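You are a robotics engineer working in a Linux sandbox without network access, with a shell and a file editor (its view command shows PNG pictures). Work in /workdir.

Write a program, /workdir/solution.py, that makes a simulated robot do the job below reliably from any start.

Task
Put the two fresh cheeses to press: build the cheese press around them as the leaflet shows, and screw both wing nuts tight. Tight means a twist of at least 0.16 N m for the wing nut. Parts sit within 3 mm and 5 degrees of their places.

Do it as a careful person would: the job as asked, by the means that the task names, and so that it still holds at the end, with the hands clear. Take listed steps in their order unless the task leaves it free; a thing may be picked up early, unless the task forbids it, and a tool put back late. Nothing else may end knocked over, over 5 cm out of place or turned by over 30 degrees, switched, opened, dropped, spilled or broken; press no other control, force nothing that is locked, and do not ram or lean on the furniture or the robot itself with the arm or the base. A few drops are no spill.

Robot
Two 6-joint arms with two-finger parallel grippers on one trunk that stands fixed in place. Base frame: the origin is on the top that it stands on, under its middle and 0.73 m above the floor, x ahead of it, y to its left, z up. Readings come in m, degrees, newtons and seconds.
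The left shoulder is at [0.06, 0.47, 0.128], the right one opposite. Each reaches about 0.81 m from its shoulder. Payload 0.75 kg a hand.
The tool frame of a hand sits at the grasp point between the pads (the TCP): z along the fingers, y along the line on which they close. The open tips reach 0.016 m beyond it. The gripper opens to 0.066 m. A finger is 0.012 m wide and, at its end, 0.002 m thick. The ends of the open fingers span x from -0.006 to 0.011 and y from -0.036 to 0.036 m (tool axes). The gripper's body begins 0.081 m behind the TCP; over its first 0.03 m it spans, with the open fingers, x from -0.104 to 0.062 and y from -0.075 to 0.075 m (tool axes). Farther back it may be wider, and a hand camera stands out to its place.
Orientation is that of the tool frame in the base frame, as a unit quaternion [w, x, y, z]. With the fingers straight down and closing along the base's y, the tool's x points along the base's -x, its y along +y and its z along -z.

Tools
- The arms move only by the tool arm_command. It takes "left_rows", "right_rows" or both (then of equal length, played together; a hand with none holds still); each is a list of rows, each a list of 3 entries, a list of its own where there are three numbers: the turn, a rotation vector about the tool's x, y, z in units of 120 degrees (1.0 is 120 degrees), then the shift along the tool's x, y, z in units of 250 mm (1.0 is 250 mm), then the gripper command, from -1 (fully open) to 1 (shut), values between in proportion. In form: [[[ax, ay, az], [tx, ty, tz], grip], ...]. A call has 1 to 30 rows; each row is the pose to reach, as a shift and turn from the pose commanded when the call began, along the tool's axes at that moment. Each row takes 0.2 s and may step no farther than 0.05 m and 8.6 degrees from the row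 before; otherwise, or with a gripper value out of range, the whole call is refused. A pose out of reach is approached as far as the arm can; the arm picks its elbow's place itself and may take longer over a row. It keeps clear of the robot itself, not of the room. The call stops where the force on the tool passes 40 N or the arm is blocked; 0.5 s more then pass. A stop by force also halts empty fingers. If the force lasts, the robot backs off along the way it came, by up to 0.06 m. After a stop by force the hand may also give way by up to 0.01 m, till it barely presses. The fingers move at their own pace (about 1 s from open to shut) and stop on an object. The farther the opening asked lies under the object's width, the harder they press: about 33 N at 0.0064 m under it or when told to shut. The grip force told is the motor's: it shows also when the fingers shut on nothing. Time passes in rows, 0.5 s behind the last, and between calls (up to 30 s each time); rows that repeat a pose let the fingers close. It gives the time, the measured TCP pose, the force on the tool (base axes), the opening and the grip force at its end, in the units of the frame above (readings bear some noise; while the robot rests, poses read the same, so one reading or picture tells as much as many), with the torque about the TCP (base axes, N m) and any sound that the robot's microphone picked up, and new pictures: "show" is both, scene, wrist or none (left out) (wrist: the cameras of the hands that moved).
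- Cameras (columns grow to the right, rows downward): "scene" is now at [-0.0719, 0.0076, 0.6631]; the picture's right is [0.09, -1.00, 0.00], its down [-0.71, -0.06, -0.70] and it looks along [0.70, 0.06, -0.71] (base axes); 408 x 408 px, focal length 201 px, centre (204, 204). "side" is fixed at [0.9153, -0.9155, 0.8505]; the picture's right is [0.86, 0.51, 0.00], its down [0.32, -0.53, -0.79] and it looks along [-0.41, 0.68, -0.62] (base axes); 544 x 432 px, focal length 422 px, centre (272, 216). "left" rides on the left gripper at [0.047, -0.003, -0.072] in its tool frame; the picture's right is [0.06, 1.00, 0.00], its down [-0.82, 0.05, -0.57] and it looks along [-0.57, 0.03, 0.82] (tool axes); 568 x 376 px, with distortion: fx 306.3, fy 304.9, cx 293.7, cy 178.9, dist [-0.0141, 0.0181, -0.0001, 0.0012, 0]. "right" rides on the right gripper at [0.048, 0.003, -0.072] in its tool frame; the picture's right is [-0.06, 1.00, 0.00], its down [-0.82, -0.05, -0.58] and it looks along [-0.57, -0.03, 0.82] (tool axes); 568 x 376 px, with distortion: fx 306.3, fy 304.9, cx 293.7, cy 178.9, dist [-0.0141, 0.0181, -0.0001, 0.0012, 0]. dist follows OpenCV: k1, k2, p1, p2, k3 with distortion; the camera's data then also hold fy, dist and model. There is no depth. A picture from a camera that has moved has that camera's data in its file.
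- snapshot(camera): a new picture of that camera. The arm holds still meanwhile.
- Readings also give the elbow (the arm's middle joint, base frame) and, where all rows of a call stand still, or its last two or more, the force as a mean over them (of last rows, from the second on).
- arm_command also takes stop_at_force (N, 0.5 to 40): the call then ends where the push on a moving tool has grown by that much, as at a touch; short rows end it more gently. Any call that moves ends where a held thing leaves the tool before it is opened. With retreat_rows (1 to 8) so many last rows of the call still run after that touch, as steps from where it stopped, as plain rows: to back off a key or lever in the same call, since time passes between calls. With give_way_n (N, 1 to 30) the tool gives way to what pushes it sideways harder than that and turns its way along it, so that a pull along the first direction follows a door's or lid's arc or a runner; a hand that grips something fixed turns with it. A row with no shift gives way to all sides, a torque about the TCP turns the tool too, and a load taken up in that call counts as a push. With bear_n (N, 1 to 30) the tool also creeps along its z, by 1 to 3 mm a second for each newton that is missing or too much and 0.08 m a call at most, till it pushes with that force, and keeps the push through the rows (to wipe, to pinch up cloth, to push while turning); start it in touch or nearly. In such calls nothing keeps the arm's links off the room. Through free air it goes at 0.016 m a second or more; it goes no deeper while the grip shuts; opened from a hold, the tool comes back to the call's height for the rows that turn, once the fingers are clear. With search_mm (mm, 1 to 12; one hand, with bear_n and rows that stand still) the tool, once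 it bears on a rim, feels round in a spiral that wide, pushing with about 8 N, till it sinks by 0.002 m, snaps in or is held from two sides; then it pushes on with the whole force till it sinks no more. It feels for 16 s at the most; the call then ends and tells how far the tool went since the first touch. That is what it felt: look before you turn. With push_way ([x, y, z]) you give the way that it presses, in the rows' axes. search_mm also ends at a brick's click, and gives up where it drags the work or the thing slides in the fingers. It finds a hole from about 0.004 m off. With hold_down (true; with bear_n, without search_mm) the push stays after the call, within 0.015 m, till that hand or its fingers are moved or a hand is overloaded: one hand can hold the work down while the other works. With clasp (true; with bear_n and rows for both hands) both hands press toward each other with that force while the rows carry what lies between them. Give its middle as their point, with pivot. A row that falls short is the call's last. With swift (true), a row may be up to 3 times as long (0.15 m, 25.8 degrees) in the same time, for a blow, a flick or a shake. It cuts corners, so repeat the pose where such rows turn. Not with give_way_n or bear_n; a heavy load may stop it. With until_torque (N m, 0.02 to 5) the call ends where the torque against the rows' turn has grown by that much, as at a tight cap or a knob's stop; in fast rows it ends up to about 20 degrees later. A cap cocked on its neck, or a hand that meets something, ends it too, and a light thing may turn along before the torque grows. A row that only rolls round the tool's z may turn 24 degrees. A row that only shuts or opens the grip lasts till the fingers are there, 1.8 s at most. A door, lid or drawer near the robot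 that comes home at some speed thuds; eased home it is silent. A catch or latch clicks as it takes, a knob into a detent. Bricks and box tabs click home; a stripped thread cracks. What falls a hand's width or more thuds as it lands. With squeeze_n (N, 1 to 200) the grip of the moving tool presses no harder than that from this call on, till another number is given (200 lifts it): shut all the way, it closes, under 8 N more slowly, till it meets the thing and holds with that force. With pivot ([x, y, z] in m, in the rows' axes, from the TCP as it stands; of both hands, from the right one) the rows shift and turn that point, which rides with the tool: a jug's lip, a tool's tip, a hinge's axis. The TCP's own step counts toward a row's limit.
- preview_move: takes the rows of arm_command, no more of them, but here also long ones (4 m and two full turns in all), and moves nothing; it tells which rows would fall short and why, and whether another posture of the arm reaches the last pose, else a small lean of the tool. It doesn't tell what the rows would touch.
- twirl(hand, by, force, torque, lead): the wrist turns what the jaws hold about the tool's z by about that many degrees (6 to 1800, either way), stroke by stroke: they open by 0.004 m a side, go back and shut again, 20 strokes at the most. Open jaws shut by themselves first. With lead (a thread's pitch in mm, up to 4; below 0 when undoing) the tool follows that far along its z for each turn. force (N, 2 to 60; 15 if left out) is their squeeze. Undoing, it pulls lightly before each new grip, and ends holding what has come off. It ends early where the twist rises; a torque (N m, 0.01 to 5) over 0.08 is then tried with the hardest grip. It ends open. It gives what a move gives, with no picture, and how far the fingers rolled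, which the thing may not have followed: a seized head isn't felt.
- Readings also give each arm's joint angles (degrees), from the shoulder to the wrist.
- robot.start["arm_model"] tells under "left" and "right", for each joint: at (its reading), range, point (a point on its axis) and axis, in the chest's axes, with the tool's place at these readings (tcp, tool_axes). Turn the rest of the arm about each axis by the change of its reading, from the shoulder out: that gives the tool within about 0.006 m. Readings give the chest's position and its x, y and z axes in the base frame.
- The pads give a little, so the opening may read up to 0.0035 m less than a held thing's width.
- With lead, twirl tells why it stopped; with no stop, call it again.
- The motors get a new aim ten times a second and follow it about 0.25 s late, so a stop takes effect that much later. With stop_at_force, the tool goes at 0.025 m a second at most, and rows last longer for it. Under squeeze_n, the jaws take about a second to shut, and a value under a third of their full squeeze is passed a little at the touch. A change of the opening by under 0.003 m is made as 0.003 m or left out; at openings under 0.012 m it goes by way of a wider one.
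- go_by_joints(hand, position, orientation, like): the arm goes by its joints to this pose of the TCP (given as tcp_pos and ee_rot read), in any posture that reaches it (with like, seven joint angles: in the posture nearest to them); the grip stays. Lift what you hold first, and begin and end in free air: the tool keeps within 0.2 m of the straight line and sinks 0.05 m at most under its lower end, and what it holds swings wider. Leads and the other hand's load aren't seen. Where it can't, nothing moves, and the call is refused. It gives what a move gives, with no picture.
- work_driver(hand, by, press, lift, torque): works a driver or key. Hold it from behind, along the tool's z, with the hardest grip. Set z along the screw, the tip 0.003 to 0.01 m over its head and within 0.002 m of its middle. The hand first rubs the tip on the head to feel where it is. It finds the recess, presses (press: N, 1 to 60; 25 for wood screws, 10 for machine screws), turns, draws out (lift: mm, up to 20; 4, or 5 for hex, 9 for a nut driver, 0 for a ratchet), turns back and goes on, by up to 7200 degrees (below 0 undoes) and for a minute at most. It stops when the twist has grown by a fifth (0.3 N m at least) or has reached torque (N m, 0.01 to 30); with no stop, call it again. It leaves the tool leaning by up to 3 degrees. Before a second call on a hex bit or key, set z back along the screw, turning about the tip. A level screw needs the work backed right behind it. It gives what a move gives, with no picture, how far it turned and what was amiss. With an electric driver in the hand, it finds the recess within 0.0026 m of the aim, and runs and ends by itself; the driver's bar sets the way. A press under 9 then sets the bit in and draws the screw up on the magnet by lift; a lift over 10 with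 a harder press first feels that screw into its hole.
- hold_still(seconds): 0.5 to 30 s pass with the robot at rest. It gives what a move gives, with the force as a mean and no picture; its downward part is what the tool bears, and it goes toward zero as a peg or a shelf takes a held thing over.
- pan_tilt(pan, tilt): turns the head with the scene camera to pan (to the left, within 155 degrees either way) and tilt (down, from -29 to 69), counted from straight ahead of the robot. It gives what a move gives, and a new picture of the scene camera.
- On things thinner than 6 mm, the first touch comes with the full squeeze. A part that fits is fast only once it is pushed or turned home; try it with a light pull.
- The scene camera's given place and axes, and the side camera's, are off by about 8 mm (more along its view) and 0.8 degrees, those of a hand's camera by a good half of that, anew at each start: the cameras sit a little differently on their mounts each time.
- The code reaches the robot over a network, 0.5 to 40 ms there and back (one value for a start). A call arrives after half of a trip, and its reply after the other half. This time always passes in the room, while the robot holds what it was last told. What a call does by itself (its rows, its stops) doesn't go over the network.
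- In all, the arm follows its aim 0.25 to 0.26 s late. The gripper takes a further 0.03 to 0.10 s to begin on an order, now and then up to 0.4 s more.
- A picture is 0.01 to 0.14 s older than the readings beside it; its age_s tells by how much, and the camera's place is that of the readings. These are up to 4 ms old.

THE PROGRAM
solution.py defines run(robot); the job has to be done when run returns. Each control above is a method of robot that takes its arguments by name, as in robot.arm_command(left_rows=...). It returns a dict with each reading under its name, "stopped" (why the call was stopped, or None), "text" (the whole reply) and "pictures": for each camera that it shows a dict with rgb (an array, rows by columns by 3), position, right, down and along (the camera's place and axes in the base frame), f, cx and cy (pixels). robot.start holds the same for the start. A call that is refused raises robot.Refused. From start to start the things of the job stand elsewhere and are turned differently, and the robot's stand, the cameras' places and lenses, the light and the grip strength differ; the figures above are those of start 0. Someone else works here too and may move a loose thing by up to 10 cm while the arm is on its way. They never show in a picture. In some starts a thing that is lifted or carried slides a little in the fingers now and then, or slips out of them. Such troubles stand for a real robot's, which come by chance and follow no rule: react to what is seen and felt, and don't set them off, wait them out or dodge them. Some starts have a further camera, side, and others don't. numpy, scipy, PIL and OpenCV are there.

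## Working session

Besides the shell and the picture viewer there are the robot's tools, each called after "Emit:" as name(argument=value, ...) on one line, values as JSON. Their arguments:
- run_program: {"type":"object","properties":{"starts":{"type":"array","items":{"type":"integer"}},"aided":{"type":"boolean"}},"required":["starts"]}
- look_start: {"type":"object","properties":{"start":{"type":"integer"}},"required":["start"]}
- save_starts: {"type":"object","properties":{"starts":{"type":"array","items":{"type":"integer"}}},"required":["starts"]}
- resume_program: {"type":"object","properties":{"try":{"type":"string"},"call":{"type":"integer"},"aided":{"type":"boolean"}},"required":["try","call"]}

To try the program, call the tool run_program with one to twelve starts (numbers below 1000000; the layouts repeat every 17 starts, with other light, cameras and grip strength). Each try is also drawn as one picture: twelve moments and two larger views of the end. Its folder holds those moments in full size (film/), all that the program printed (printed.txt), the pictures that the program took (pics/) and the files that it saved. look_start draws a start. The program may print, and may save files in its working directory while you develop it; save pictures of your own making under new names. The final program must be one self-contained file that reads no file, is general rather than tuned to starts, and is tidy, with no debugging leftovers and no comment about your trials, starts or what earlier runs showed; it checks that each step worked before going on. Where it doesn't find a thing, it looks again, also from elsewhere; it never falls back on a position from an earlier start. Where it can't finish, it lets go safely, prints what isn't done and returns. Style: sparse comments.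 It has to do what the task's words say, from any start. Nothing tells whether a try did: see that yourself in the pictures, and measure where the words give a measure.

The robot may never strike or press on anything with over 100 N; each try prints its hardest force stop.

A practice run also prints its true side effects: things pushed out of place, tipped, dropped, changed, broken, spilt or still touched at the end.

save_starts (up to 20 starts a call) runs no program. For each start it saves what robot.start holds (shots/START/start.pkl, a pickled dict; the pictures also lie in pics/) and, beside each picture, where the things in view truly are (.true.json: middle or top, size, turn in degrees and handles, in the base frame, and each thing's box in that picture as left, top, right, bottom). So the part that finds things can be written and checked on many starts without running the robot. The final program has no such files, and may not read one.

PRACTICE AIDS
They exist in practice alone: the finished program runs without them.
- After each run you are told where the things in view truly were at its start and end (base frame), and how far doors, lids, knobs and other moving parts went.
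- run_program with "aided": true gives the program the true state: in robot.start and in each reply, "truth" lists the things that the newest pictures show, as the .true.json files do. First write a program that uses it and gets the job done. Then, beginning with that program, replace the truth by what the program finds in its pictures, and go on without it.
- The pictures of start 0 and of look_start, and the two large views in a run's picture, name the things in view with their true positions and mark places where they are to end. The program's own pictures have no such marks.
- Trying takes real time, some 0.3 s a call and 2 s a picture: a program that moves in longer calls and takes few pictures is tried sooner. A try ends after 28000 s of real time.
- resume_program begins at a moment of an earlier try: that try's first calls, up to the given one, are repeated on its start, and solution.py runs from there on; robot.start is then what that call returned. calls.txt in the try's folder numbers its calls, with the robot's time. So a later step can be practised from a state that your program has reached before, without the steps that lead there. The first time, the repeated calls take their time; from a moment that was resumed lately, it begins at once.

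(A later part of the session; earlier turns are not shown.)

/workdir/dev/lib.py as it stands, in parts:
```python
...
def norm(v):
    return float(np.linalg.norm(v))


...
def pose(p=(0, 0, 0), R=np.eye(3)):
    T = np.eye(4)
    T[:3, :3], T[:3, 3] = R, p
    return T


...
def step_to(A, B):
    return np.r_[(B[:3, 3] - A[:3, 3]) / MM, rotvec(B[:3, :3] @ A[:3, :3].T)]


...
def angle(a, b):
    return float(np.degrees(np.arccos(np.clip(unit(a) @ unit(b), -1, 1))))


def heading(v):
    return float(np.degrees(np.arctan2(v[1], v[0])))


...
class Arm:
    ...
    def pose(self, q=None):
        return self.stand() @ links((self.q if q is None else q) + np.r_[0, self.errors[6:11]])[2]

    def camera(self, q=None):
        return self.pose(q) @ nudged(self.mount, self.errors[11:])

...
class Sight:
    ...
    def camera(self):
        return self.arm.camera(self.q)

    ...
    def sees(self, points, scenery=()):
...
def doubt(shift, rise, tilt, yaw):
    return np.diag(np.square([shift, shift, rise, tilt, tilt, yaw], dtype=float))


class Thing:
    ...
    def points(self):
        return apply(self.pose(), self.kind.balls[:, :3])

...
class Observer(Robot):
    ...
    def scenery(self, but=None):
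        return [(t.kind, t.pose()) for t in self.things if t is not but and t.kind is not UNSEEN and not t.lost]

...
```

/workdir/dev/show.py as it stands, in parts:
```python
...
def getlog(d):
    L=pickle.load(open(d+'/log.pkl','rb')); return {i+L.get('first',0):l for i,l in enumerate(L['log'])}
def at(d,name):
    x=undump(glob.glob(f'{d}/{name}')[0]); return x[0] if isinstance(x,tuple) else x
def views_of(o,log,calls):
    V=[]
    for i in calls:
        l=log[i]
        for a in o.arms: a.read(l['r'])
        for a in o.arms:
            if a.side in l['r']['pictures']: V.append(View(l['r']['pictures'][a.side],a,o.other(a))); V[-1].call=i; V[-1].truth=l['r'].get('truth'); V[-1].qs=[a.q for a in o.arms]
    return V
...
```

```bash
cd /workdir/runs; cat 039_start111/printed.txt | grep -v candidate | cut -c1-170 | head -220
```

```text
== 0 press base call 2
   took 123s cpu 53s
== 0 press base call 20
   rod left 0.63
   rod right 1.94
   goal [420.  40.   0.] 90.0
   approach 0.79 [-0. -0. -0. -0. -0. -0.]
   approach 0.78 [-0. -0. -0. -0. -0. -0.]
   approach 0.70 [-0.   0.1 -0.   0.  -0.  -0. ]
   approach 0.71 [ 0.   0.1 -0.1  0.  -0.  -0. ]
   widths [0.0074, 0.0076]
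      base [76.2 61.3 64.7 56.7]
   base [-3.7 -0.3  0.  -0.1 -0.2 -0.8]
   took 66s cpu 6s
== 1 whey pan call 34
   direct inf False
   staged 12.73 right 2 [576.  48.   9.]
   approach 0.00 [ 0. -0. -0.  0.  0.  0.]
ib.py", line 1481, in approach call 37
   RECOVER a whey pan is not where it should be
== 1 whey pan call 44
   direct inf False
   staged 12.62 right 2 [576.  48.   9.]
   approach 0.54 [-0.   0.1  0.1  0.   0.1  0. ]
   approach 0.65 [-0.1  0.2  0.2  0.1  0.1 -0. ]
   width 2.2
   hold 0.64
   picked [ 0.3 -0.8  1.3  0.1  1.2  0.7]
   hold 0.52
   set down 0.65 [576.  48.   9.] [-2.4 -2.5  0.3 -0.2  0.2  0.7]
   took 49s cpu 5s
== 1 whey pan call 57
   direct 3.1 left
   approach 0.83 [ 0.  -0.2 -0.   0.   0.2  0. ]
   approach 0.87 [ 0.  -0.3 -0.   0.1  0.2  0. ]
   width 2.3
   hold 0.70
   picked [-0.  -0.1  0.1  0.8 -0.9  0. ]
   hold 0.68
      base [0. 0.]
      base [57.3 43.5 83.9  3.5]
      look 0.66 2 [-0.1  0.7  5.1 -0.7  1.4  0.1]
   hover [-0.1  0.2  3.9  0.   0.2  0.2] [ -50.   29.   85.  -15.   50. -126.]
   probe 0 [-0.1 -0.5 -3.6 -0.1  0.   0. ]
      base [80.1  3.2 59.4 49.8]
      look 0.65 2 [-0.  -0.2 -3.7  0.3 -1.   0.3]
   aside 0.4 above -0.4
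      base [90.1 17.8 93.  19.5 60.3 53.1]
   confirm 0.69 0.69 aside 1.0 height -0.1 [-0.4 -0.6 -0.5  0.   0.5  0.3] [-0.4 -0.6 -0.5  0.   0.6  0.3]
   took 77s cpu 5s
== 2 hoop call 79
   direct 1.02 left
   approach 0.78 [-0.1  0.   0.2 -0.1 -0.1  0. ]
   approach 0.77 [-0.1  0.1  0.3 -0.  -0.1  0. ]
   width 58.9
   hold 0.75
   picked [-0.5  0.1 -0.1  0.1 -0.3  0. ]
   hold 0.67
      base [87.4 35. ]
      base [68.8 39.1 87.8 34.7]
      look 0.64 2 [ 1.  -1.2  8.  -0.2  0.3 -0.1]
   hover [ 0.2  0.1  2.7  0.1 -0.1 -0.1] [-57.  37.  67.  12.  57. 152.]
   probe 0 [-0.5  0.6 -3.8 -0.   0.1  0.1]
      base [90.2 32.6 72.3 40.6]
      look 0.70 2 [-0.3  0.4 -4.  -0.2  0.1  0.1]
   aside 0.6 above -1.5
      base [91.1 38.5 96.5 41.5 70.6 45.4]
   confirm 0.59 0.59 aside 0.6 height -0.0 [-0.3  0.5 -0.1 -0.   0.1 -0. ] [-0.3  0.5  0.4 -0.3  0.1 -0. ]
   took 92s cpu 5s
== 3 hoop call 103
   direct 0.64 left
   approach 0.82 [-0.   0.   0.1 -0.1  0.   0.2]
   approach 0.74 [ 0.   0.   0.2 -0.2  0.   0.3]
   width 59.8
   hold 0.76
   picked [ 0.2  0.2 -0.2  0.2  0.1  0. ]
   hold 0.72
      base [91.2 24.6]
      base [73.4 44.7 89.6 24.9]
      look 0.74 2 [-0.4 -0.4  7.6 -0.2  0.  -0.1]
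   hover [ 0.8  0.3  4.5  0.  -0.2  0.1] [-53.  36.  65.  12.  76.  98.]
   probe 0 [-0.3 -0.  -4.1 -0.2 -0.  -0.1]
      base [89.3 23.5 70.8 45.5]
      look 0.79 2 [-0.3 -0.1 -4.2 -0.   0.1 -0. ]
   aside 0.4 above -1.8
      base [93.4 32.8 95.3 37.8 69.3 52. ]
   confirm 0.68 0.68 aside 0.2 height -0.1 [-0.2 -0.2 -0.2 -0.1  0.2 -0. ] [-0.1 -0.2 -0.1 -0.1  0.3  0. ]
   took 79s cpu 6s
== 4 cheese call 124
   direct 0.93 left
   approach 0.98 [-0.  0.  0.  0. -0. -0.]
   approach 0.98 [-0. -0.  0.  0. -0. -0.]
   width 49.0
   hold 0.93
   picked [-1.3  0.2  1.2  0.9 -5.6  0.3]
   hold 0.84
      base [85.2 48.2]
      base [75.4 51.3 90.9 45.3]
      look 0.87 2 [ 0.2  0.6  6.   0.7 -1.   0.5]
   hover [-0.1  0.8  4.   0.1  0.1  0.1] [-58.  31.  72.  14.  53. 151.]
   probe 0 [ 0.2 -0.  -4.9 -0.   0.1  0.1]
      base [89.5 42.  79.  51.1]
      look 0.89 2 [ 0.3  0.3 -5.4  1.9  0.3  0.2]
   aside 0.5 above -1.5
   down  [ 0.1 -0.2 30.   0.4  0.  -0.1]
      base [91.4 45.4 94.5 48.8 77.9 52.3]
   confirm 0.49 0.55 aside 5.7 height 2.4 [ 2.4  0.3  0.   0.  -0.  -0. ] [ 2.3 -5.2  1.9 -0.1 -1.1  0. ]
   took 80s cpu 5s
== 5 cheese call 148
   direct 2.12 left
   approach 0.88 [-0.1 -0.   0.   0.2 -0.3  0. ]
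   approach 0.98 [-0.2 -0.1  0.   0.2 -0.3  0.1]
   width 49.6
   hold 0.66
   picked [-2.4  0.4  2.6 -1.4 -8.4 -1. ]
/lib.py", line 1530, in insert call 157
   RECOVER the cheese cannot be put in as it is held
      shifted cheese [59.6 56.1 87.2] [0.7 0.9 2.6 8.8 8.1 1. ]
   hold 0.88
   set down 0.97 [240. 240.  15.] [ 0.6 -1.6  0.2 -0.2  0.5  0. ]
== 5 cheese call 167
   direct 0.59 left
   approach 0.98 [-0.  -0.1  0.1 -0.   0.  -0. ]
   approach 0.98 [ 0.1 -0.   0.   0.1  0.  -0. ]
   width 49.4
   hold 0.85
   picked [-0.3  0.2  1.1  0.3  0.7  0.1]
   hold 0.74
      base [79.1 29.4]
      base [74.4 57.2 82.  30.9]
      look 0.87 2 [-0.   1.3  7.3 -0.1 -0.2  0. ]
   hover [-0.2  1.   4.3  0.2  0.   0. ] [ -47.   29.   71.   -2.   71. -148.]
   probe 0 [-0.  -0.1 -6.3 -0.1 -0.1 -0.2]
      base [80.6 31.8 75.1 57.2]
      look 0.81 2 [ 0.  -0.2 -6.6  0.4 -0.5 -0.1]
   aside 0.2 above -3.3
   down  [ 0.4 -0.1 31.5 -0.2 -0.2 -0.1]
      base [79.6 41.8 75.1 46.9 75.6 60.7]
   confirm 0.50 0.56 aside 4.4 height 1.5 [ 0.8 -1.2 -0.2  0.2  0.1  0. ] [-4.3 -0.4 -1.  -2.4  5.1  0. ]
   took 94s cpu 7s
== 6 follower call 191
   direct 1.12 left
   approach 0.81 [ 0.  -0.   0.1  0.2 -0.  -0. ]
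   approach 0.85 [ 0.  -0.   0.1  0.2 -0.  -0. ]
   width 16.8
   hold 0.76
   picked [ 1.2  0.2 -0.9  0.1 -0.7  0. ]
   hold 0.63
      base [87.3 27.3]
      base [77.4 49.1 91.2 24.9]
      look 0.67 2 [ 0.   0.3  7.8  0.  -0.2 -0.2]
   hover [ 0.3 -0.6  4.5 -0.1 -0.1 -0.1] [ -51.   35.   64.   -8.   62. -150.]
   probe 0 [ 0.4  0.2 -4.4 -0.2 -0.3  0.1]
      base [93.  17.9 78.6 49.9]
      look 0.70 2 [ 0.2  0.1 -4.7 -0.4 -0.1  0.1]
   aside 0.2 above -1.5
   down  [ 0.5  0.3  0.9 -0.2 -0.1  0.1]
      base [88.2 29.2 80.9 41.5 77.3 50.1]
   confirm 0.68 0.74 aside 0.7 height -2.0 [ 0.5  0.6 -0.6 -0.   0.2 -0. ] [ 0.5  0.5 -2.2 -0.2  0.5 -0. ]
   took 94s cpu 7s
== 7 follower call 215
   direct 0.33 left
   approach 0.75 [ 0.  -0.   0.1  0.   0.   0. ]
   approach 0.73 [ 0.  -0.   0.2  0.   0.1  0. ]
   width 16.8
   hold 0.63
   picked [ 0.7  0.1 -0.9  0.1 -0.4  0. ]
   hold 0.57
      base [82.4 25.5]
      base [72.5 45.9 79.5 24.6]
      look 0.63 2 [ 0.3  1.1  7.9  0.1 -0.1  0.1]
   hover [0.1 0.4 3.8 0.  0.1 0. ] [ -47.   29.   71.   -3.   71. -147.]
   probe 0 [ 0.8 -0.8 -5.3 -0.1 -0.3  0.1]
      base [83.9 23.1 78.6 39.8]
      look 0.70 2 [ 0.6 -0.9 -5.5  0.8 -0.  -0. ]
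   aside 1.1 above -2.2
   down  [ 0.8 -0.4  1.1 -0.4 -0.   0. ]
      base [73.5 37.4 76.2 42.4 71.4 48.3]
   confirm 0.59 0.58 aside 1.0 height 0.1 [ 0.9 -0.5  0.1 -0.   0.1  0. ] [ 1.  -0.6  0.2 -0.1  0.5 -0. ]
   took 84s cpu 5s
== 8 bar call 241
   direct 7.63 right
   approach 0.94 [ 0.   0.  -0.  -0.  -0.  -0.1]
   approach 0.83 [-0.   0.1 -0.1 -0.  -0.  -0.1]
   width 29.6
   hold 0.57
   picked [ 0.2  0.1 -0.4  0.4 -0.3 -0.1]
   hold 0.78
      base [75.5  6.4]
      base [82.6 24.5 95.5  7.5]
      look 0.82 2 [-0.5 -0.5  6.2 -0.3 -0.4  0.1]
   hover [-0.1 -0.3  3.8 -0.1 -0.   0. ] [ 44.  32.  55.  25.  75. -47.]
   probe 0 [ 0.5  0.1 -4.2 -0.  -0.  -0.1]
      base [95.5  7.8 84.  19.9]
      look 0.85 2 [ 0.3 -0.2 -5.  -0.9  0.7 -0.2]
   aside 0.6 above -0.1
   down  [-0.2 -0.4 -0.1 -0.2  0.1  0. ]
      base [72.1 35.9 80.6 37.1 82.6 40.6]
   confirm 0.61 0.62 aside 0.2 height -0.3 [ 0.1 -0.1 -0.5  0.1 -0.   0.1] [-0.   0.6 -1.1  0.   0.8  0.1]
   took 114s cpu 6s
== 9 spring call 266
   direct inf False
   staged 15.05 right 2 [576.  -0.  15.]
   approach 0.47 [ 0.   0.  -0.   0.1 -0.3 -0. ]
   approach 0.00 [-0.   0.  -0.   0.1 -0.3  0. ]
ib.py", line 1481, in approach call 270
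   RECOVER a spring is not where it should be
== 9 spring call 277
   direct inf False
   staged 15.65 right 2 [576.  -0.  15.]
      shifted spring [48.8 55.4 61.9] [ 9.  -6.5 -1.6 -1.2 -1.8 -0. ]
   approach 0.60 [ 9.3 -6.8 -1.8 -1.8 -2.  -0.1]
ib.py", line 1483, in approach call 279
   RECOVER the spring has moved
== 9 spring call 284
   direct inf False
   staged 15.05 right 2 [576.  -0.  15.]
      shifted spring [18.6 36.6 48.7] [-5.8 15.6  1.3 -4.7  3.  -2.6]
   approach 0.48 [-6.1 15.5  1.3 -5.2  3.1 -2.6]
Stopped: dev limit: the spring has moved. Not done: place a spring, place a spring, place a collar, place a collar, place a wing nut, place a wing nut
```

View /workdir/runs/039_start111/film.png

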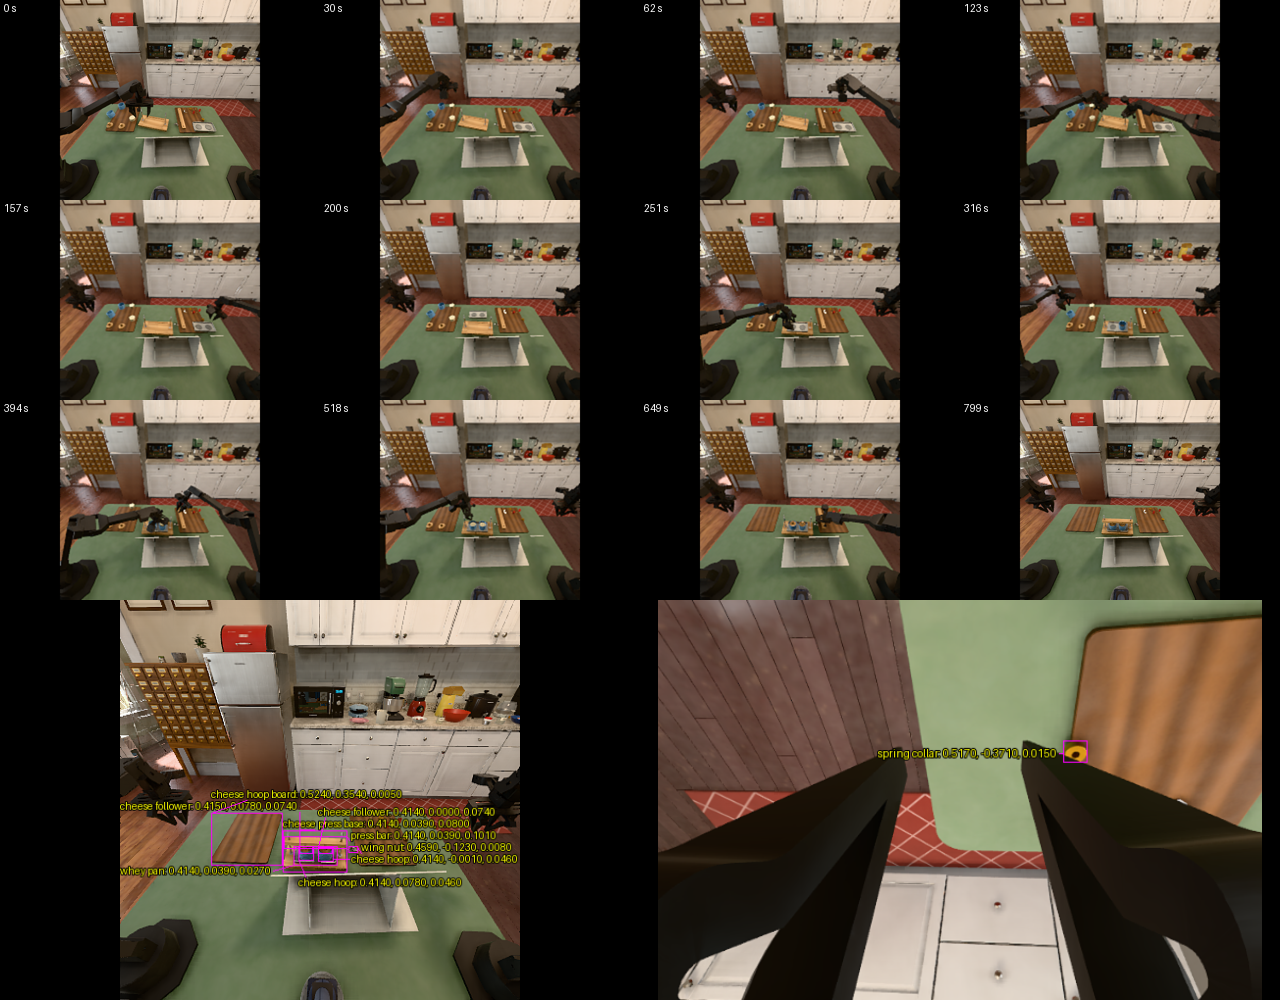

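```bash
cd /workdir/dev; export OMP_NUM_THREADS=1 OPENBLAS_NUM_THREADS=1; cat > t59.py <<'E'
from show import *
o=at('/workdir/runs/039_start111','state_9_266*')
for t in o.things:
    T=t.pose(); print(t.kind.name,(T[:3,3]/MM).round(0),round(angle(T[:3,2],Z)),round(heading(T[:3,0])), 'dist R %.0f L %.0f'%tuple(norm((T[:3,3]-SHOULDERS[s])[:2])/MM for s in('right','left')))
E
python t59.py; cat plan.sh; cat t54.py | head -40
```

```text
tray [ 536. -253.    4.] 0 93 dist R 523 L 866
tray [527. 356.   4.] 0 90 dist R 949 L 480
press base [417.  40.   0.] 0 89 dist R 622 L 558
leaflet [245. -78.   1.] 0 3 dist R 434 L 578
whey pan [416.  40.  27.] 0 89 dist R 622 L 559
bar [417.  40. 101.] 0 89 dist R 623 L 559
hoop [417.  79.  46.] 0 -150 dist R 655 L 529
hoop [416.   0.  46.] 0 149 dist R 590 L 589
cheese [416.   0.  41.] 0 150 dist R 590 L 589
cheese [417.  78.  41.] 0 105 dist R 654 L 531
follower [418.  79.  74.] 0 105 dist R 655 L 530
follower [416.   1.  74.] 0 105 dist R 590 L 589
spring [ 643. -378.   15.] 1 0 dist R 591 L 1029
spring [ 599. -303.   24.] 0 0 dist R 564 L 942
collar [ 520. -370.   15.] 1 0 dist R 471 L 958
collar [ 658. -287.   15.] 5 0 dist R 625 L 965
wing nut [ 461. -121.    8.] 87 -120 dist R 532 L 714
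wing nut [ 616. -220.   19.] 87 8 dist R 610 L 886
pegs [ 536. -253.    4.] 0 93 dist R 523 L 865
(python t47.py 102 103 104 105 106 107 108 109 110 > a.txt &  python t47.py 111 112 113 114 115 116 117 118 > b.txt; wait); cat a.txt b.txt
from t47 import *
def plan_view(o,S=520,goal=None):
    im=np.full((int(.85*S),int(1.3*S),3),235,np.uint8)
    px=lambda P:np.c_[(0.65-P[:,1])*S,(0.83-P[:,0])*S].astype(np.int32)
    col={TRAY:(150,110,80),BASE:(230,190,120),LEAFLET:(255,255,255),HOOP:(90,150,230),SPRING:(220,0,0),COLLAR:(200,170,0),CHEESE:(255,250,220),NUT:(0,0,0),PAN:(150,150,150)}
    for t in sorted(o.things,key=lambda t:t.kind not in (TRAY,)):
        for s in t.kind.solids: h=cv2.convexHull(px(apply(t.pose(),s.corners))); cv2.fillPoly(im,[h],col.get(t.kind,(220,180,110))); cv2.polylines(im,[h],True,(60,60,60))
    if goal is not None:
        for s in BASE.solids: cv2.polylines(im,[cv2.convexHull(px(apply(goal,s.corners)))],True,(255,0,255),2)
    for a in o.arms: cv2.circle(im,tuple(px(a.shoulder[None])[0]),int(.546*S),(0,160,0))
    return im
if __name__=='__main__':
    ims=[];L=list(map(int,sys.argv[1:]))
    for n in L:
        o=setup(n); b=of(o,BASE)[0]; ims.append(plan_view(o,380,o.base_places(b)[0]))
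    mont(ims,3,'m.png',labels=L)
```

```bash
cd /workdir/dev; cat t47.py; cat a.txt b.txt
```

```text
from aid import *
from off import loadcal
import sys,lib
def setup(n):
    o,views,TT=loadcal(n,Job); D=pickle.load(open(f'cal/{n}.pkl','rb'))
    for t in o.things:
        if t.kind not in (TRAY,BASE): o.lay(t,t.pose())
    tr=min(of(o,TRAY),key=lambda t:t.pose()[1,3]); o.add(PEGS,tr.pose(),doubt(1,.1,.1,.5)); o.add(LEAFLET,pose(*D['leaflet']),doubt(2,.1,.1,1))
    for a in o.arms: a.q=PARKED.astype(float); a.width=.066
    return o
if __name__=='__main__':
  lib.note=lambda *a:None
  for n in map(int,sys.argv[1:]):
    o=setup(n); b=of(o,BASE)[0]; P=o.base_places(b); t0=time.time(); out=[f'{n} {(P[0][:2,3]*1000).round()} {heading(P[0][:3,0]):.0f}']
    try:
        way=[b.pose()]+o.carriage(b,P[0])+[P[0]]; out[0]+=' lift %.0f/%d'%(way[-2][2,3]/MM,len(way))
        for a in o.arms: o.rod_hold(a,b,way)
    except Trouble as t: out.append(str(t))
    b.local=P[0]; o.seats[0].thing=b
    for s in o.seats[1:]:
        t=min([t for t in of(o,s.kind) if t.parent is None],key=lambda t:norm(t.pose()[:3,3]-s.pose()[:3,3])); txt=s.kind.name[-3:]; T0=t.pose(); T00=T0
        for k in range(4):
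            log=[]; lib.note=lambda *a:log.append(a)
            try:
                arm,grip,G,straight=o.plan(t,s); gi=GRIPS[t.kind].index(grip)
                txt+=f' {log[-1][1]:.1f}{arm.side[0]}{gi or ""}'
                T0=t.pose()
                if straight: break
                t.parent=arm; t.local=inv(G); arm.grip=grip; q=arm.q; arm.q=arm.solve(T0@G); T1=o.staging(t,s); arm.q=q; t.parent=None; t.local=T1
            except Trouble as e: txt+=f' FAIL{(T0[:3,3]*1000).round()}t{angle(T0[:3,2],Z):.0f} {e}'; break
        o.put(t,s.parent.thing,s.pose(),doubt(1,1,1,1)); s.thing=t; out.append(txt)
    print('|'.join(out),'%.0fs'%(time.time()-t0),flush=True)
102 [380.  80.] 80 lift 30/16|pan 2.2r|oop 2.9l|oop 4.1l|ese 0.7l|ese 0.3l|wer 0.8l|wer 0.1l|bar 4.3r 3.1r|ing 4.2r 1.2l|ing 1.3r|lar 6.6r 1.7l|lar 1.1r|nut 3.1r|nut 2.8r 14s
103 [370.  50.] 90 lift 30/15|pan 1.3r|oop 7.0l|oop 3.4l|ese 5.5l|ese 2.5l|wer 5.7l|wer 1.4l|bar 5.3r 2.2r|ing 3.7r|ing 0.6r|lar 4.5r|lar 0.8r|nut 2.6r|nut 3.0r 9s
104 [360. -20.] 90 lift 30/15|pan 1.1r|oop 4.4l|oop 1.4l|ese 1.2l|ese 0.6l|wer 0.9l|wer 0.4l|bar 1.0r|ing 4.2r|ing 2.6r|lar 4.2r|lar 0.6r|nut 2.4r|nut 0.2r 1s
105 [390.  20.] 90 lift 50/17|pan 1.2r|oop 1.7l|oop 0.7l|ese 1.8l|ese 0.9l|wer 1.1l|wer 0.3l|bar 2.0r|ing 2.8r|ing 0.6r|lar 3.1r|lar 1.0r|nut 2.5r|nut 1.1r 1s
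106 [390. -20.] 90 lift 30/11|pan 0.8r|oop 2.8l|oop 4.2l|ese 1.3l|ese 1.4l|wer 1.1l|wer 1.0l|bar 1.0r|ing 1.9r|ing 2.3r|lar 2.4r|lar 0.9r|nut 3.2r|nut 5.3r4 2.3r 5s
107 [380. -30.] 85 lift 30/16|pan 0.8r|oop 1.7l|oop 2.4l|ese 1.5l|ese 1.4l|wer 1.2l|wer 1.1l|bar 0.8r|ing 1.7r|ing 0.9r|lar 2.3r|lar 0.5r|nut 3.1r|nut 4.5r 2.3r 6s
108 [390.  40.] 90 lift 30/13|pan 1.3r|oop 1.7l|oop 0.6l|ese 0.8l|ese 0.5l|wer 0.6l|wer 0.3l|bar 2.3r|ing 5.3r1|ing 1.0r|lar 7.3r 1.7l|lar 1.6r|nut 6.6r1 2.7r|nut 1.0r 15s
109 [400.  20.] 90 lift 30/10|pan 1.2r|oop 1.8l|oop 3.3l|ese 1.4l|ese 1.2l|wer 1.1l|wer 0.6l|bar 2.2r|ing 2.8r|ing 1.0r|lar 3.5r|lar 1.3r|nut 3.1r|nut 5.8r3 2.6r 5s
110 [400.  20.] 90 lift 30/12|pan 4.3r3|oop 1.8l|oop 4.3l|ese 1.1l|ese 0.5l|wer 1.6l|wer 0.4l|bar 2.9r 2.1r|ing 5.2r 2.4l|ing 1.0r|lar 7.4r 3.0l|lar 0.7r|nut 2.8r|nut 5.6r3 2.8r 21s
111 [420.  40.] 90 lift 30/11|pan 11.3r3 3.2l1|oop 0.9l|oop 0.6l|ese 1.0l|ese 2.0l|wer 0.7l|wer 0.3l|bar 7.8r6|ing 13.9r 3.2l|ing 1.0r|lar 12.7r 3.7l|lar 0.8r|nut 11.3r3 6.6r2|nut 6.7r 45s
112 [380. -60.] 90 lift 30/25|pan 25.6r3 4.0l 1.4l1|oop 2.4l|oop 2.2l|ese 1.7l|ese 1.4l|wer 1.7l|wer 1.3l|bar 2.9r4|ing 5.5r1|ing 1.2r|lar 3.3r|lar 1.0r|nut 2.9r|nut 1.5r 7s
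113 [370. -40.] 90 lift 30/19|pan 1.2r|oop 1.6l|oop 1.6l|ese 1.6l|ese 1.4l|wer 1.3l|wer 0.9l|bar 0.8r|ing 1.7r|ing 2.1r|lar 2.1r|lar 1.5r|nut 1.6r|nut 4.1r 2.3r 5s
114 [350.  -0.] 85 lift 30/15|pan 0.6r1|oop 0.5l|oop 1.0l|ese 1.0l|ese 0.4l|wer 0.7l|wer 0.3l|bar 0.8r|ing 2.1r|ing 0.4r|lar 2.9r|lar 0.6r|nut 3.6r 2.4r|nut 4.4r 6s
115 [400. -30.] 95 lift 50/15|pan 0.8r|oop 2.5l|oop 2.2l|ese 2.1l|ese 1.5l|wer 2.1l|wer 1.0l|bar 1.1r|ing 1.8r|ing 0.3r|lar 2.4r|lar 1.1r|nut 5.2r4 2.4r|nut 2.3r 5s
116 [380.  60.] 85 lift 30/17|pan 1.4r|oop 1.8l|oop 1.8l|ese 1.7l|ese 0.4l|wer 1.8l|wer 0.3l|bar 3.5r|ing 5.1r 1.7l|ing 0.8r|lar 2.8r|lar 0.8r|nut 6.9r2|nut 5.1r3 2.3r 10s
117 [380. -40.] 90 lift 30/14|pan 0.7r|oop 4.7l 1.8l|oop 2.1l 0.8l|ese 2.1l|ese 1.4l|wer 2.0l|wer 1.1l|bar 0.8r|ing 1.6r|ing 0.6r|lar 2.1r|lar 1.0r|nut 2.3r|nut 3.1r 8s
118 [420.  20.] 90 lift 30/15|pan 1.2r|oop 1.9l|oop 1.2l|ese 1.5l|ese 1.1l|wer 1.1l|wer 1.0l|bar 3.1r|ing 3.6r|ing 2.5r|lar 4.5r|lar 1.3r|nut 5.3r3 2.5r|nut 15.6r2 5.0r2 8s
```

```bash
cd /workdir/runs; cat 039_start102/printed.txt | grep -v candidate | cut -c1-150 | awk '/== 9/{f=1} f' | grep -v "base \[" | head -230
```

```text
== 9 spring call 255
   direct 15.46 right
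   staged 4.26 right 2 [528.  48.  15.]
      shifted spring [62.8 69.9 69.1] [ 0.9  1.3  0.3 -0.1  0.1 -0. ]
   approach 0.69 [ 0.9  1.2  0.4  0.2  0.1 -0. ]
   approach 0.63 [ 0.8  1.2  0.4  0.2  0.1 -0. ]
   width 18.7
   hold 0.50
   picked [-2.  -0.2  2.2  1.  -4.3 -0.9]
   hold 0.45
   set down 0.65 [480.  -0.  15.] [-3.3 -5.2 -1.2  0.4 -0.5  0. ]
   took 67s cpu 7s
== 9 spring call 271
   direct 1.89 left
   approach 0.82 [-0.3 -0.6  0.1 -0.5  0.2  0. ]
   approach 0.88 [-0.3 -0.6 -0.1 -1.   0.3  0.1]
   width 18.9
   hold 0.66
   picked [-0.  -0.2  0.9  0.6  0.6  0.3]
   hold 0.65
      look 0.65 2 [ 0.5  0.5  6.4  0.2  0.1 -0.1]
   hover [ 0.5 -0.1  4.   0.  -0.1 -0.1] [-27.  13.  85. -28.  79. -99.]
   probe 0 [ 1.6  0.3 -7.2  0.1 -0.1  0.4]
      look 0.68 2 [ 1.6  0.7 -6.7  0.5 -0.2  0.3]
   aside 1.8 above -3.6
   down  [ 1.9  0.4 -2.   0.2 -0.2  0.6]
   confirm 0.75 0.74 aside 1.3 height -0.1 [ 1.1  0.5 -0.1 -0.  -0.  -0. ] [ 1.1  0.2 -1.6 -0.9 -0.1 -0. ]
   took 76s cpu 4s
== 10 spring call 292
   direct 1.25 right
   approach 0.93 [-0.   0.1  0.  -0.1 -0.1 -0. ]
   approach 0.82 [-0.1 -0.   0.1 -0.1 -0.1 -0. ]
   width 18.5
   hold 0.74
   picked [ 0.2  0.1  0.1 -1.2 -1.4 -0.4]
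   hold 0.70
      look 0.71 2 [ 0.5 -0.1  7.1 -0.1 -0.2 -0. ]
   hover [-0.9  0.1  3.  -0.1  0.2  0. ] [  61.   21.   70.   -9.   71. -144.]
   probe 0 [ 0.4 -1.3 -4.7 -0.3  0.1  0.1]
      look 0.72 2 [ 0.4 -1.2 -5.  -0.3  0.   0.1]
   aside 1.3 above -2.0
   down  [ 0.6 -1.  -2.5 -0.6 -0.  -0.1]
   confirm 0.68 0.78 aside 1.4 height -1.8 [ 0.7 -0.9 -0.4 -0.1  0.  -0. ] [ 0.8 -1.1 -2.  -1.2 -0.3  0. ]
   took 82s cpu 4s
== 11 collar call 313
   direct 15.84 right
   staged 6.55 right 2 [528.  48.   5.]
   approach 0.89 [ 0.  -0.  -0.   0.  -0.1 -0. ]
   approach 0.85 [ 0.1 -0.  -0.   0.  -0.1  0. ]
   width 22.4
   hold 0.86
   picked [-0.1 -0.1 -0.  -0.8  0.2  0.6]
   hold 0.94
   set down 0.91 [528.  48.   5.] [ 0.5 -0.3 -1.  -0.3 -0.6 -0. ]
   took 65s cpu 6s
== 11 collar call 329
   direct 1.88 left
   approach 0.93 [-0.2 -0.5  0.1 -0.1  0.  -0. ]
   approach 0.92 [-0.3 -0.5  0.2 -0.1  0.  -0. ]
   width 22.9
   hold 0.88
   picked [ 0.8  0.  -0.6 -0.1 -0.6 -0.1]
   hold 0.85
      look 0.84 2 [-0.4  1.3  6.1 -0.1  0.2  0.1]
   hover [ 0.4 -0.1  3.9 -0.1 -0.1  0.1] [ -31.   13.   84.  -18.   78. -105.]
   probe 0 [ 0.3 -0.2 -6.1  0.   0.1  0. ]
      look 0.84 2 [ 0.5 -0.1 -6.4 -0.7 -1.3  0.5]
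   aside 0.5 above -3.0
   down  [ 0.2 -0.5 -1.1 -0.3 -0.1 -0. ]
   confirm 0.66 0.68 aside 0.9 height -0.2 [-0.1 -0.9 -0.2  0.   0.   0. ] [-0.1 -0.8 -0.7  0.6  0.5  0. ]
   took 89s cpu 4s
== 12 collar call 355
   direct 1.17 right
   approach 0.82 [ 0.  0. -0. -0. -0. -0.]
   approach 0.86 [ 0.   0.  -0.  -0.2 -0.  -0.1]
   width 22.4
   hold 0.81
   picked [ 0.8 -0.  -0.1 -3.1  2.2 -1.7]
   hold 0.68
      look 0.72 2 [-0.1  0.4  6.6  0.6  0.6 -0.3]
   hover [ 0.5 -0.3  4.4  0.   0.  -0.1] [  62.   17.   80.  -13.   58. -139.]
   probe 0 [ 0.2  0.1 -6.8 -0.2 -0.  -0.1]
      look 0.77 2 [-0.1 -0.1 -7.5  1.1  2.   0.3]
   aside 0.1 above -4.0
   down  [ 0.3  0.3  0.1  0.1  0.  -0. ]
   confirm 0.63 0.68 aside 0.6 height -0.2 [ 0.4  0.4 -0.2 -0.  -0.  -0. ] [ 0.6  0.7 -0.2  2.4 -0.7 -0. ]
   took 82s cpu 5s
== 13 wing nut call 378
   direct 3.17 right
      shifted wing nut [23.  26.6 43.8] [-1.9  1.4 -1.9 -0.2 -7.4  7. ]
   approach 0.50 [ -2.    1.8  -2.6  -0.4 -10.3   5.6]
   approach 0.53 [ -2.1   1.3  -1.9  -1.5 -11.8   4.4]
   width 39.8
   hold 0.67
   picked [ 0.5 -0.4 -1.5  2.2 -0.4  2. ]
   hold 0.59
      look 0.61 2 [-0.4 -0.5  0.4 -0.2 -0.1  0.3]
   hover [ 0.2 -0.1  1.  -0.1  0.3 -0.1] [  69.   45.   55.  -63.   30. -109.]
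   probe 0.0 [-0.7  1.  -1.2  0.1 -0.9  0.4]
      look 0.64 2 [-0.5  0.7 -2.3 -1.2  1.3 -5.7]
   aside 0.9 above -1.0
   confirm 0.63 0.63 aside 0.6 height -0.4 [-0.5  0.2 -0.4  0.   0.  -6.5] [-0.5  0.3 -0.5  0.2  0.1 -6.3]
   took 164s cpu 6s
== 13 wing nut call 412
   approach 0.65 [-0. -0.  0. -0. -0. -0.]
   approach 0.70 [-0.  -0.   0.  -0.  -0.  -0.1]
   stroke 172 [6.]
   z 168.5 merit 0.73 0.01 [ 0.6  1.6 -0.4  0.3  0.1 -0.1]
   stroke 179 [5.]
   z 167.9 merit 0.75 0.01 [ 0.4  2.6 -0.   0.2 -0.1  0.4]
   stroke 180 [4.]
   z 167.3 merit 0.76 0.01 [ 0.9  1.6  1.4  0.1 -0.2  0.8]
   stroke 179 [2.]
   z 166.8 merit 0.74 0.01 [ 1.2  2.5 -0.2  0.3  0.   1. ]
   stroke 180 [8.]
   z 166.0 merit 0.72 0.01 [ 1.   0.8  1.1 -0.  -0.3  0.7]
   stroke 187 [11.  7.]
   z 165.5 merit 0.73 0.01 [ 0.7  1.8  0.2  0.2 -0.2  1.6]
   stroke 173 [7.]
   z 164.9 merit 0.74 0.01 [0.2 0.7 0.  0.2 0.  1.3]
   stroke 180 [4.]
   z 164.3 merit 0.74 0.01 [ 1.7  1.8 -0.3  0.2 -0.3  1.6]
   stroke 180 [3. 4.]
   z 163.7 merit 0.71 0.01 [ 1.2  0.9 -0.7  0.3 -0.2  1.3]
   stroke 180 [8.]
   z 163.1 merit 0.71 0.01 [ 0.6  2.  -0.2  0.4 -0.1  0.9]
   stroke 180 [2. 7. 4. 4. 7. 2. 4.]
   z 162.6 merit 0.73 0.01 [ 1.3  1.3  0.2  0.2 -0.5  0.8]
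   stroke 180 [9. 8. 4. 6. 6. 8. 7.]
   z 162.1 merit 0.72 0.01 [ 0.1  0.7  0.2  0.2 -0.1  0.6]
   stroke 62 [ 5.  5.  4. 19. 21. 25. 26.]
   z 161.9 merit 0.73 0.01 [ 0.2 -0.4 -0.3 -0.3 -0.3  1.1]
   took 548s cpu 7s
== 14 wing nut call 540
   direct 2.24 right
   approach 0.00 [0. 0. 0. 0. 0. 0.]
ib.py", line 1481, in approach call 543
   RECOVER a wing nut is not where it should be
== 14 wing nut call 550
   direct 9.41 right
   approach 0.55 [-0.  -0.3  0.   0.1  0.1 -0.4]
   approach 0.53 [-0.1 -0.4 -0.   0.   0.2 -0.8]
   width 10.8
   hold 0.64
   picked [ 0.1 -1.2 -0.8  2.7  5.3 -5.5]
   hold 0.48
      look 0.48 2 [-0.8  0.6  4.8  0.  -0.1  0.1]
   hover [ 0.3 -0.   3.1  0.   0.2  0. ] [ 72.  14.  96. -61.  54. 140.]
   probe 0 [ 0.3  0.6 -2.8  0.1 -0.1  0.1]
      look 0.54 2 [ 0.  -0.1 -2.7  1.3  3.7  1.4]
   aside 0.1 above -1.2
   confirm 0.53 0.53 aside 0.7 height 0.3 [-0.7  0.3  0.3 -0.  -0.  -1. ] [-0.7  0.2  0.3  0.5 -1.6 -0.6]
   took 101s cpu 5s
== 14 wing nut call 573
   approach 0.65 [-0.  -0.1 -0.1 -0.   0.  -0.2]
   approach 0.60 [-0.  -0.1 -0.1 -0.1  0.  -0.3]
ib.py", line 1486, in approach call 579
   RECOVER a wing nut is not where it should be
   in seat? 0.59 0.48
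   confirm 0.60 0.60 aside 0.5 height 0.1 [-0.4  0.1  0.1  0.  -0.  -0.1] [-0.4  0.1  0.1  0.3 -0.3 -0.1]
== 14 wing nut call 586
   approach 0.66 [ 0.1  0.3 -0.   0.   0.   0.1]
   approach 0.63 [ 0.   0.2 -0.1  0.1  0.   0.1]
   stroke 194 [-1.  2.  1.]
   z 169.0 merit 0.67 0.02 [-1.  -0.  -0.3 -0.   0.6  1.9]
   stroke 189 [ 2. 10.  7.]
   z 168.5 merit 0.69 0.02 [-1.9  1.4 -2.   0.3  0.2  1. ]
   stroke 171 [2.]
   z 168.0 merit 0.64 0.02 [-2.9  0.2 -1.6  0.1  0.6  0.9]
   stroke 180 [3.]
   z 167.5 merit 0.69 0.02 [-2.9 -0.4  3.8  0.5  0.4  0.7]
   stroke 180 [1.]
   z 167.0 merit 0.65 0.02 [-0.1 -0.2  3.3  0.1  0.8  1. ]
   stroke 181 [8. 4.]
   z 166.4 merit 0.60 0.02 [-2.1  1.5 -2.6  0.3  0.3  0.3]
   stroke 180 [5.]
   z 165.6 merit 0.59 0.02 [-1.1  0.8 -1.6 -0.   0.4  1. ]
   stroke 189 [9. 1.]
   z 165.1 merit 0.62 0.02 [-0.5  1.1  3.2  0.7  0.   1.1]
   stroke 171 [2.]
   z 164.6 merit 0.60 0.02 [-1.9 -0.  -0.7  0.2  0.3  0.8]
   stroke 179 [4.]
   z 163.9 merit 0.58 0.02 [-1.1  0.2 -2.6 -0.   0.4  1.2]
   stroke 181 [5. 5.]
   z 163.3 merit 0.67 0.02 [-2.7  0.1  1.2  0.1  0.5  0.9]
   stroke 180 [4. 2. 7. 7. 5. 1. 5.]
   z 162.6 merit 0.64 0.02 [-1.2 -0.4 -0.6 -0.2  0.6  0.5]
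   stroke 190 [ 4.  5.  2. 10. 20. 22. 26.]
   z 161.6 merit 0.70 0.02 [ 1.  -1.7 -1.6 -0.2 -0.5  1.5]
   took 577s cpu 8s
The press is built and both wing nuts are tight.
```

```bash
cd /workdir/dev; export OMP_NUM_THREADS=1 OPENBLAS_NUM_THREADS=1; cat > t60.py <<'E'
from show import *
d='/workdir/runs/039_start111'; log=getlog(d)
for name,kind,calls in(('state_9_266*',SPRING,range(267,271)),('state_9_277*',SPRING,range(278,280)),('state_9_284*',SPRING,range(285,287)),('state_1_34*',PAN,range(35,38))):
    o=at(d,name)
    for v in views_of(o,log,calls):
        for a,q in zip(o.arms,v.qs): a.q=q
        cam=v.camera()
        print('call',v.call,v.arm.side,v.q.round(),'cam',(cam[:3,3]/MM).round(),'pitch',round(angle(cam[:3,2],-Z)))
        for t in o.things:
            if t.kind in(LEAFLET,PEGS) or v.sees(t.points()).mean()<.12: continue
            tr=[x for x in v.truth if x['name'] in KN and KN[x['name']] is t.kind and norm(np.array(x['centre'][:2])-t.pose()[:2,3])<.02]
            f=Fit([v],t.kind,t.pose(),doubt(.5,.5,.5,.5),o.scenery(t)); g=Fit([v],t.kind,t.pose(),doubt(2,2,1,1),o.scenery(t))
            print('   ',t.kind.name,(t.pose()[:3,3]/MM).round(1),'true',[np.round(np.array(x['centre'])/MM,1) for x in tr],'near %.2f wide %.2f share %.2f'%(f.merit,g.merit,f.share),step_to(t.pose(),g.pose).round(1))
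E
python t60.py; python show.py 039*111:state_9_266:267-270 039*111:state_9_277:278-279  039*111:state_1_34:35-37
```

```text
call 269 right [  -6.   34.   82.   59.   68. -104.] cam [ 554. -444.   89.] pitch 85
    tray [ 536.1 -252.8    4.5] true [array([ 533., -254.,    9.])] near 0.80 wide 0.79 share 0.47 [ 0.4  0.8  0.2 -0.3  0.1 -0.1]
    tray [526.5 356.1   4.1] true [] near 0.39 wide 0.46 share 0.26 [-2.4  0.3 -1.   0.5  0.6 -0.7]
    press base [416.6  40.1   0.2] true [array([414.,  39.,  80.])] near 0.64 wide 0.63 share 0.44 [ 0.4  1.1 -1.5 -0.2  0.2 -0.1]
    whey pan [416.4  39.9  26.5] true [array([414.,  39.,  27.])] near 0.62 wide 0.70 share 0.30 [ 1.1  0.8 -1.4 -0.9 -1.9  0.2]
    hoop [416.7  79.3  46. ] true [array([414.,  78.,  46.])] near 0.11 wide 0.30 share 0.28 [ 1.4 -0.1 -6.6  0.2  1.   0. ]
    hoop [416.    0.5  45.9] true [array([414.,  -1.,  46.])] near 0.62 wide 0.62 share 0.44 [ 1.  -0.1 -0.6 -0.4 -0.7 -0. ]
    cheese [415.8   0.3  40.5] true [array([414.,  -2.,  41.])] near 0.00 wide 0.00 share 0.00 [0. 0. 0. 0. 0. 0.]
    cheese [417.4  77.9  40.8] true [array([413.,  77.,  41.])] near 0.00 wide 0.00 share 0.00 [0. 0. 0. 0. 0. 0.]
    follower [417.5  79.1  73.9] true [array([415.,  78.,  74.])] near 0.00 wide 0.00 share 0.00 [0. 0. 0. 0. 0. 0.]
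    follower [416.2   0.6  73.7] true [array([414.,   0.,  74.])] near 0.00 wide 0.00 share 0.00 [0. 0. 0. 0. 0. 0.]
    spring [ 643.3 -377.7   14.8] true [array([ 640., -380.,   15.])] near 0.57 wide 0.65 share 0.43 [ 0.8 -0.8 -0.3 -2.3 -0.4 -0. ]
    spring [ 598.7 -303.4   24.3] true [array([ 596., -306.,   25.])] near 0.42 wide 0.44 share 0.69 [ 0.6  0.4 -0.4  0.8 -0.9 -0. ]
    collar [ 657.9 -287.1   15.2] true [array([ 655., -289.,   15.])] near 0.80 wide 0.86 share 0.92 [ 1.1  0.8 -0.1  0.8  2.2  0.1]
    wing nut [ 461.3 -121.1    8.2] true [array([ 459., -123.,    8.])] near 0.53 wide 0.54 share 0.46 [ 0.   0.2 -0.6 -0.5 -0.7  0.2]
    wing nut [ 616.1 -219.7   19. ] true [array([ 611., -222.,   18.])] near 0.28 wide 0.43 share 0.72 [-1.3 -1.3 -3.   0.2 -2.9  0.8]
call 270 right [  -3.   38.   81.   62.   64. -106.] cam [ 561. -415.   62.] pitch 85
    tray [ 536.1 -252.8    4.5] true [array([ 533., -254.,    9.])] near 0.66 wide 0.67 share 0.34 [ 0.4 -0.1  0.1 -0.3  0.  -0.2]
    tray [526.5 356.1   4.1] true [] near 0.26 wide 0.49 share 0.14 [-1.  -0.2 -5.1 -1.2  0.8 -0. ]
    press base [416.6  40.1   0.2] true [array([414.,  39.,  80.])] near 0.68 wide 0.70 share 0.36 [-0.3  0.8 -1.2 -0.4  1.2 -0.3]
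    whey pan [416.4  39.9  26.5] true [array([414.,  39.,  27.])] near 0.72 wide 0.83 share 0.22 [-2.2 -0.4 -1.3 -0.7 -0.2  1.2]
    hoop [416.7  79.3  46. ] true [array([414.,  78.,  46.])] near 0.00 wide 0.00 share 0.00 [0. 0. 0. 0. 0. 0.]
    hoop [416.    0.5  45.9] true [array([414.,  -1.,  46.])] near 0.00 wide 0.00 share 0.00 [0. 0. 0. 0. 0. 0.]
    cheese [415.8   0.3  40.5] true [array([414.,  -2.,  41.])] near 0.00 wide 0.00 share 0.00 [0. 0. 0. 0. 0. 0.]
    cheese [417.4  77.9  40.8] true [array([413.,  77.,  41.])] near 0.00 wide 0.00 share 0.00 [0. 0. 0. 0. 0. 0.]
    follower [416.2   0.6  73.7] true [array([414.,   0.,  74.])] near 0.00 wide 0.00 share 0.00 [0. 0. 0. 0. 0. 0.]
    spring [ 643.3 -377.7   14.8] true [array([ 640., -380.,   15.])] near 0.52 wide 0.55 share 0.17 [-0.4 -1.  -0.2  0.5 -1.5  0. ]
    spring [ 598.7 -303.4   24.3] true [array([ 596., -306.,   25.])] near 0.40 wide 0.41 share 0.68 [ 0.8  1.2 -0.7 -2.2  0.1 -0. ]
    collar [ 657.9 -287.1   15.2] true [array([ 655., -289.,   15.])] near 0.78 wide 0.86 share 0.86 [ 1.8  1.8 -0.5  1.3  2.8  0.1]
    wing nut [ 461.3 -121.1    8.2] true [array([ 459., -123.,    8.])] near 0.62 wide 0.60 share 0.37 [-0.5 -0.  -1.3 -0.1 -0.4  0.1]
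    wing nut [ 616.1 -219.7   19. ] true [array([ 611., -222.,   18.])] near 0.31 wide 0.41 share 0.38 [-1.5 -0.6 -4.5 -0.4 -0.4 -0.1]
call 279 right [ 40.  33.  93. -68.  63. 118.] cam [ 471. -211.   61.] pitch 94
    tray [ 536.2 -252.8    4.6] true [array([ 533., -254.,    9.])] near 0.80 wide 0.82 share 0.24 [ 0.  -0.2  0.7  0.  -0.1 -0.1]
    spring [ 643.2 -377.9   14.4] true [array([ 640., -380.,   15.])] near 0.44 wide 0.54 share 0.62 [ 2.3 -1.5 -0.4  0.  -0.5  0. ]
    spring [ 598.5 -303.7   24.5] true [array([ 596., -306.,   25.])] near 0.42 wide 0.55 share 0.89 [ 4.5 -3.1 -0.3 -1.  -1.  -0. ]
    collar [ 520.3 -369.8   15.2] true [array([ 517., -371.,   15.])] near 0.73 wide 0.77 share 0.90 [ 1.2 -2.   0.1 -1.   0.1 -0. ]
    collar [ 657.8 -286.9   15.5] true [array([ 655., -289.,   15.])] near 0.72 wide 0.78 share 0.90 [ 1.9 -0.7 -0.1 -0.5  0.9 -0. ]
    wing nut [ 616.1 -219.7   19.1] true [array([ 611., -222.,   18.])] near 0.23 wide 0.22 share 0.70 [-2.1 -1.2 -1.4  0.5 -0.8  0.3]
call 37 right [ -25.   21.  116.   56.   84. -140.] cam [ 387. -529.   57.] pitch 93
    tray [ 535.9 -252.8    4.5] true [array([ 533., -254.,    9.])] near 0.63 wide 0.73 share 0.27 [ 3.4  0.6  1.  -0.3  0.   0.3]
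    tray [526.8 355.4   4.3] true [] near 0.49 wide 0.58 share 0.38 [-0.1  0.1 -0.4  0.8 -0.4 -0.2]
    press base [416.3  39.7   0. ] true [array([414.,  39.,  80.])] near 0.49 wide 0.51 share 0.74 [-0.2 -0.7 -1.9  0.4 -0.3  0.3]
    whey pan [ 437.1 -347.3   18.9] true [array([ 434., -349.,   19.])] near 0.57 wide 0.57 share 0.92 [ 0.4 -0.8  2.1  0.4  0.2  0.3]
    bar [ 531.8 -173.    19.1] true [array([ 530., -174.,   19.])] near 0.65 wide 0.69 share 0.66 [ 0.5  0.8  0.1  2.6 -0.2 -0.1]
    hoop [541.6 495.   29.8] true [array([540., 493.,  30.])] near 0.00 wide 0.00 share 0.00 [0. 0. 0. 0. 0. 0.]
    hoop [656.4 433.4  33.9] true [array([654., 431.,  34.])] near 0.00 wide 0.00 share 0.00 [0. 0. 0. 0. 0. 0.]
    cheese [500.9 277.1  25.8] true [array([499., 276.,  25.])] near 0.00 wide 0.00 share 0.00 [0. 0. 0. 0. 0. 0.]
    cheese [671.8 330.1  26.4] true [array([669., 328.,  25.])] near 0.50 wide 0.54 share 1.00 [-0.9  0.4 -0.2 -0.1 -0.1  0. ]
    follower [424.9 454.5  28.4] true [array([423., 453.,  28.])] near 0.00 wide 0.00 share 0.00 [0. 0. 0. 0. 0. 0.]
    follower [419.8 347.7  27.6] true [array([418., 346.,  28.])] near 0.28 wide 0.00 share 0.26 [-1.3 -0.1 -5.  -0.2 -0.5  0. ]
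    spring [ 598.8 -303.6   24.6] true [array([ 596., -306.,   25.])] near 0.46 wide 0.48 share 0.90 [-1.3  0.3 -0.3  0.5 -0.8  0. ]
    collar [ 520.2 -369.6   15. ] true [array([ 517., -371.,   15.])] near 0.49 wide 0.59 share 0.59 [ 0.7 -0.1  1.2  0.5 -1.5 -0. ]
    wing nut [ 461.2 -120.9    8.6] true [array([ 459., -123.,    8.])] near 0.00 wide 0.00 share 0.00 [0. 0. 0. 0. 0. 0.]
    wing nut [ 615.8 -219.7   19.1] true [array([ 613., -221.,   18.])] near 0.39 wide 0.49 share 0.71 [ 0.3 -0.4  0.4 -1.2  2.2 -0. ]
```

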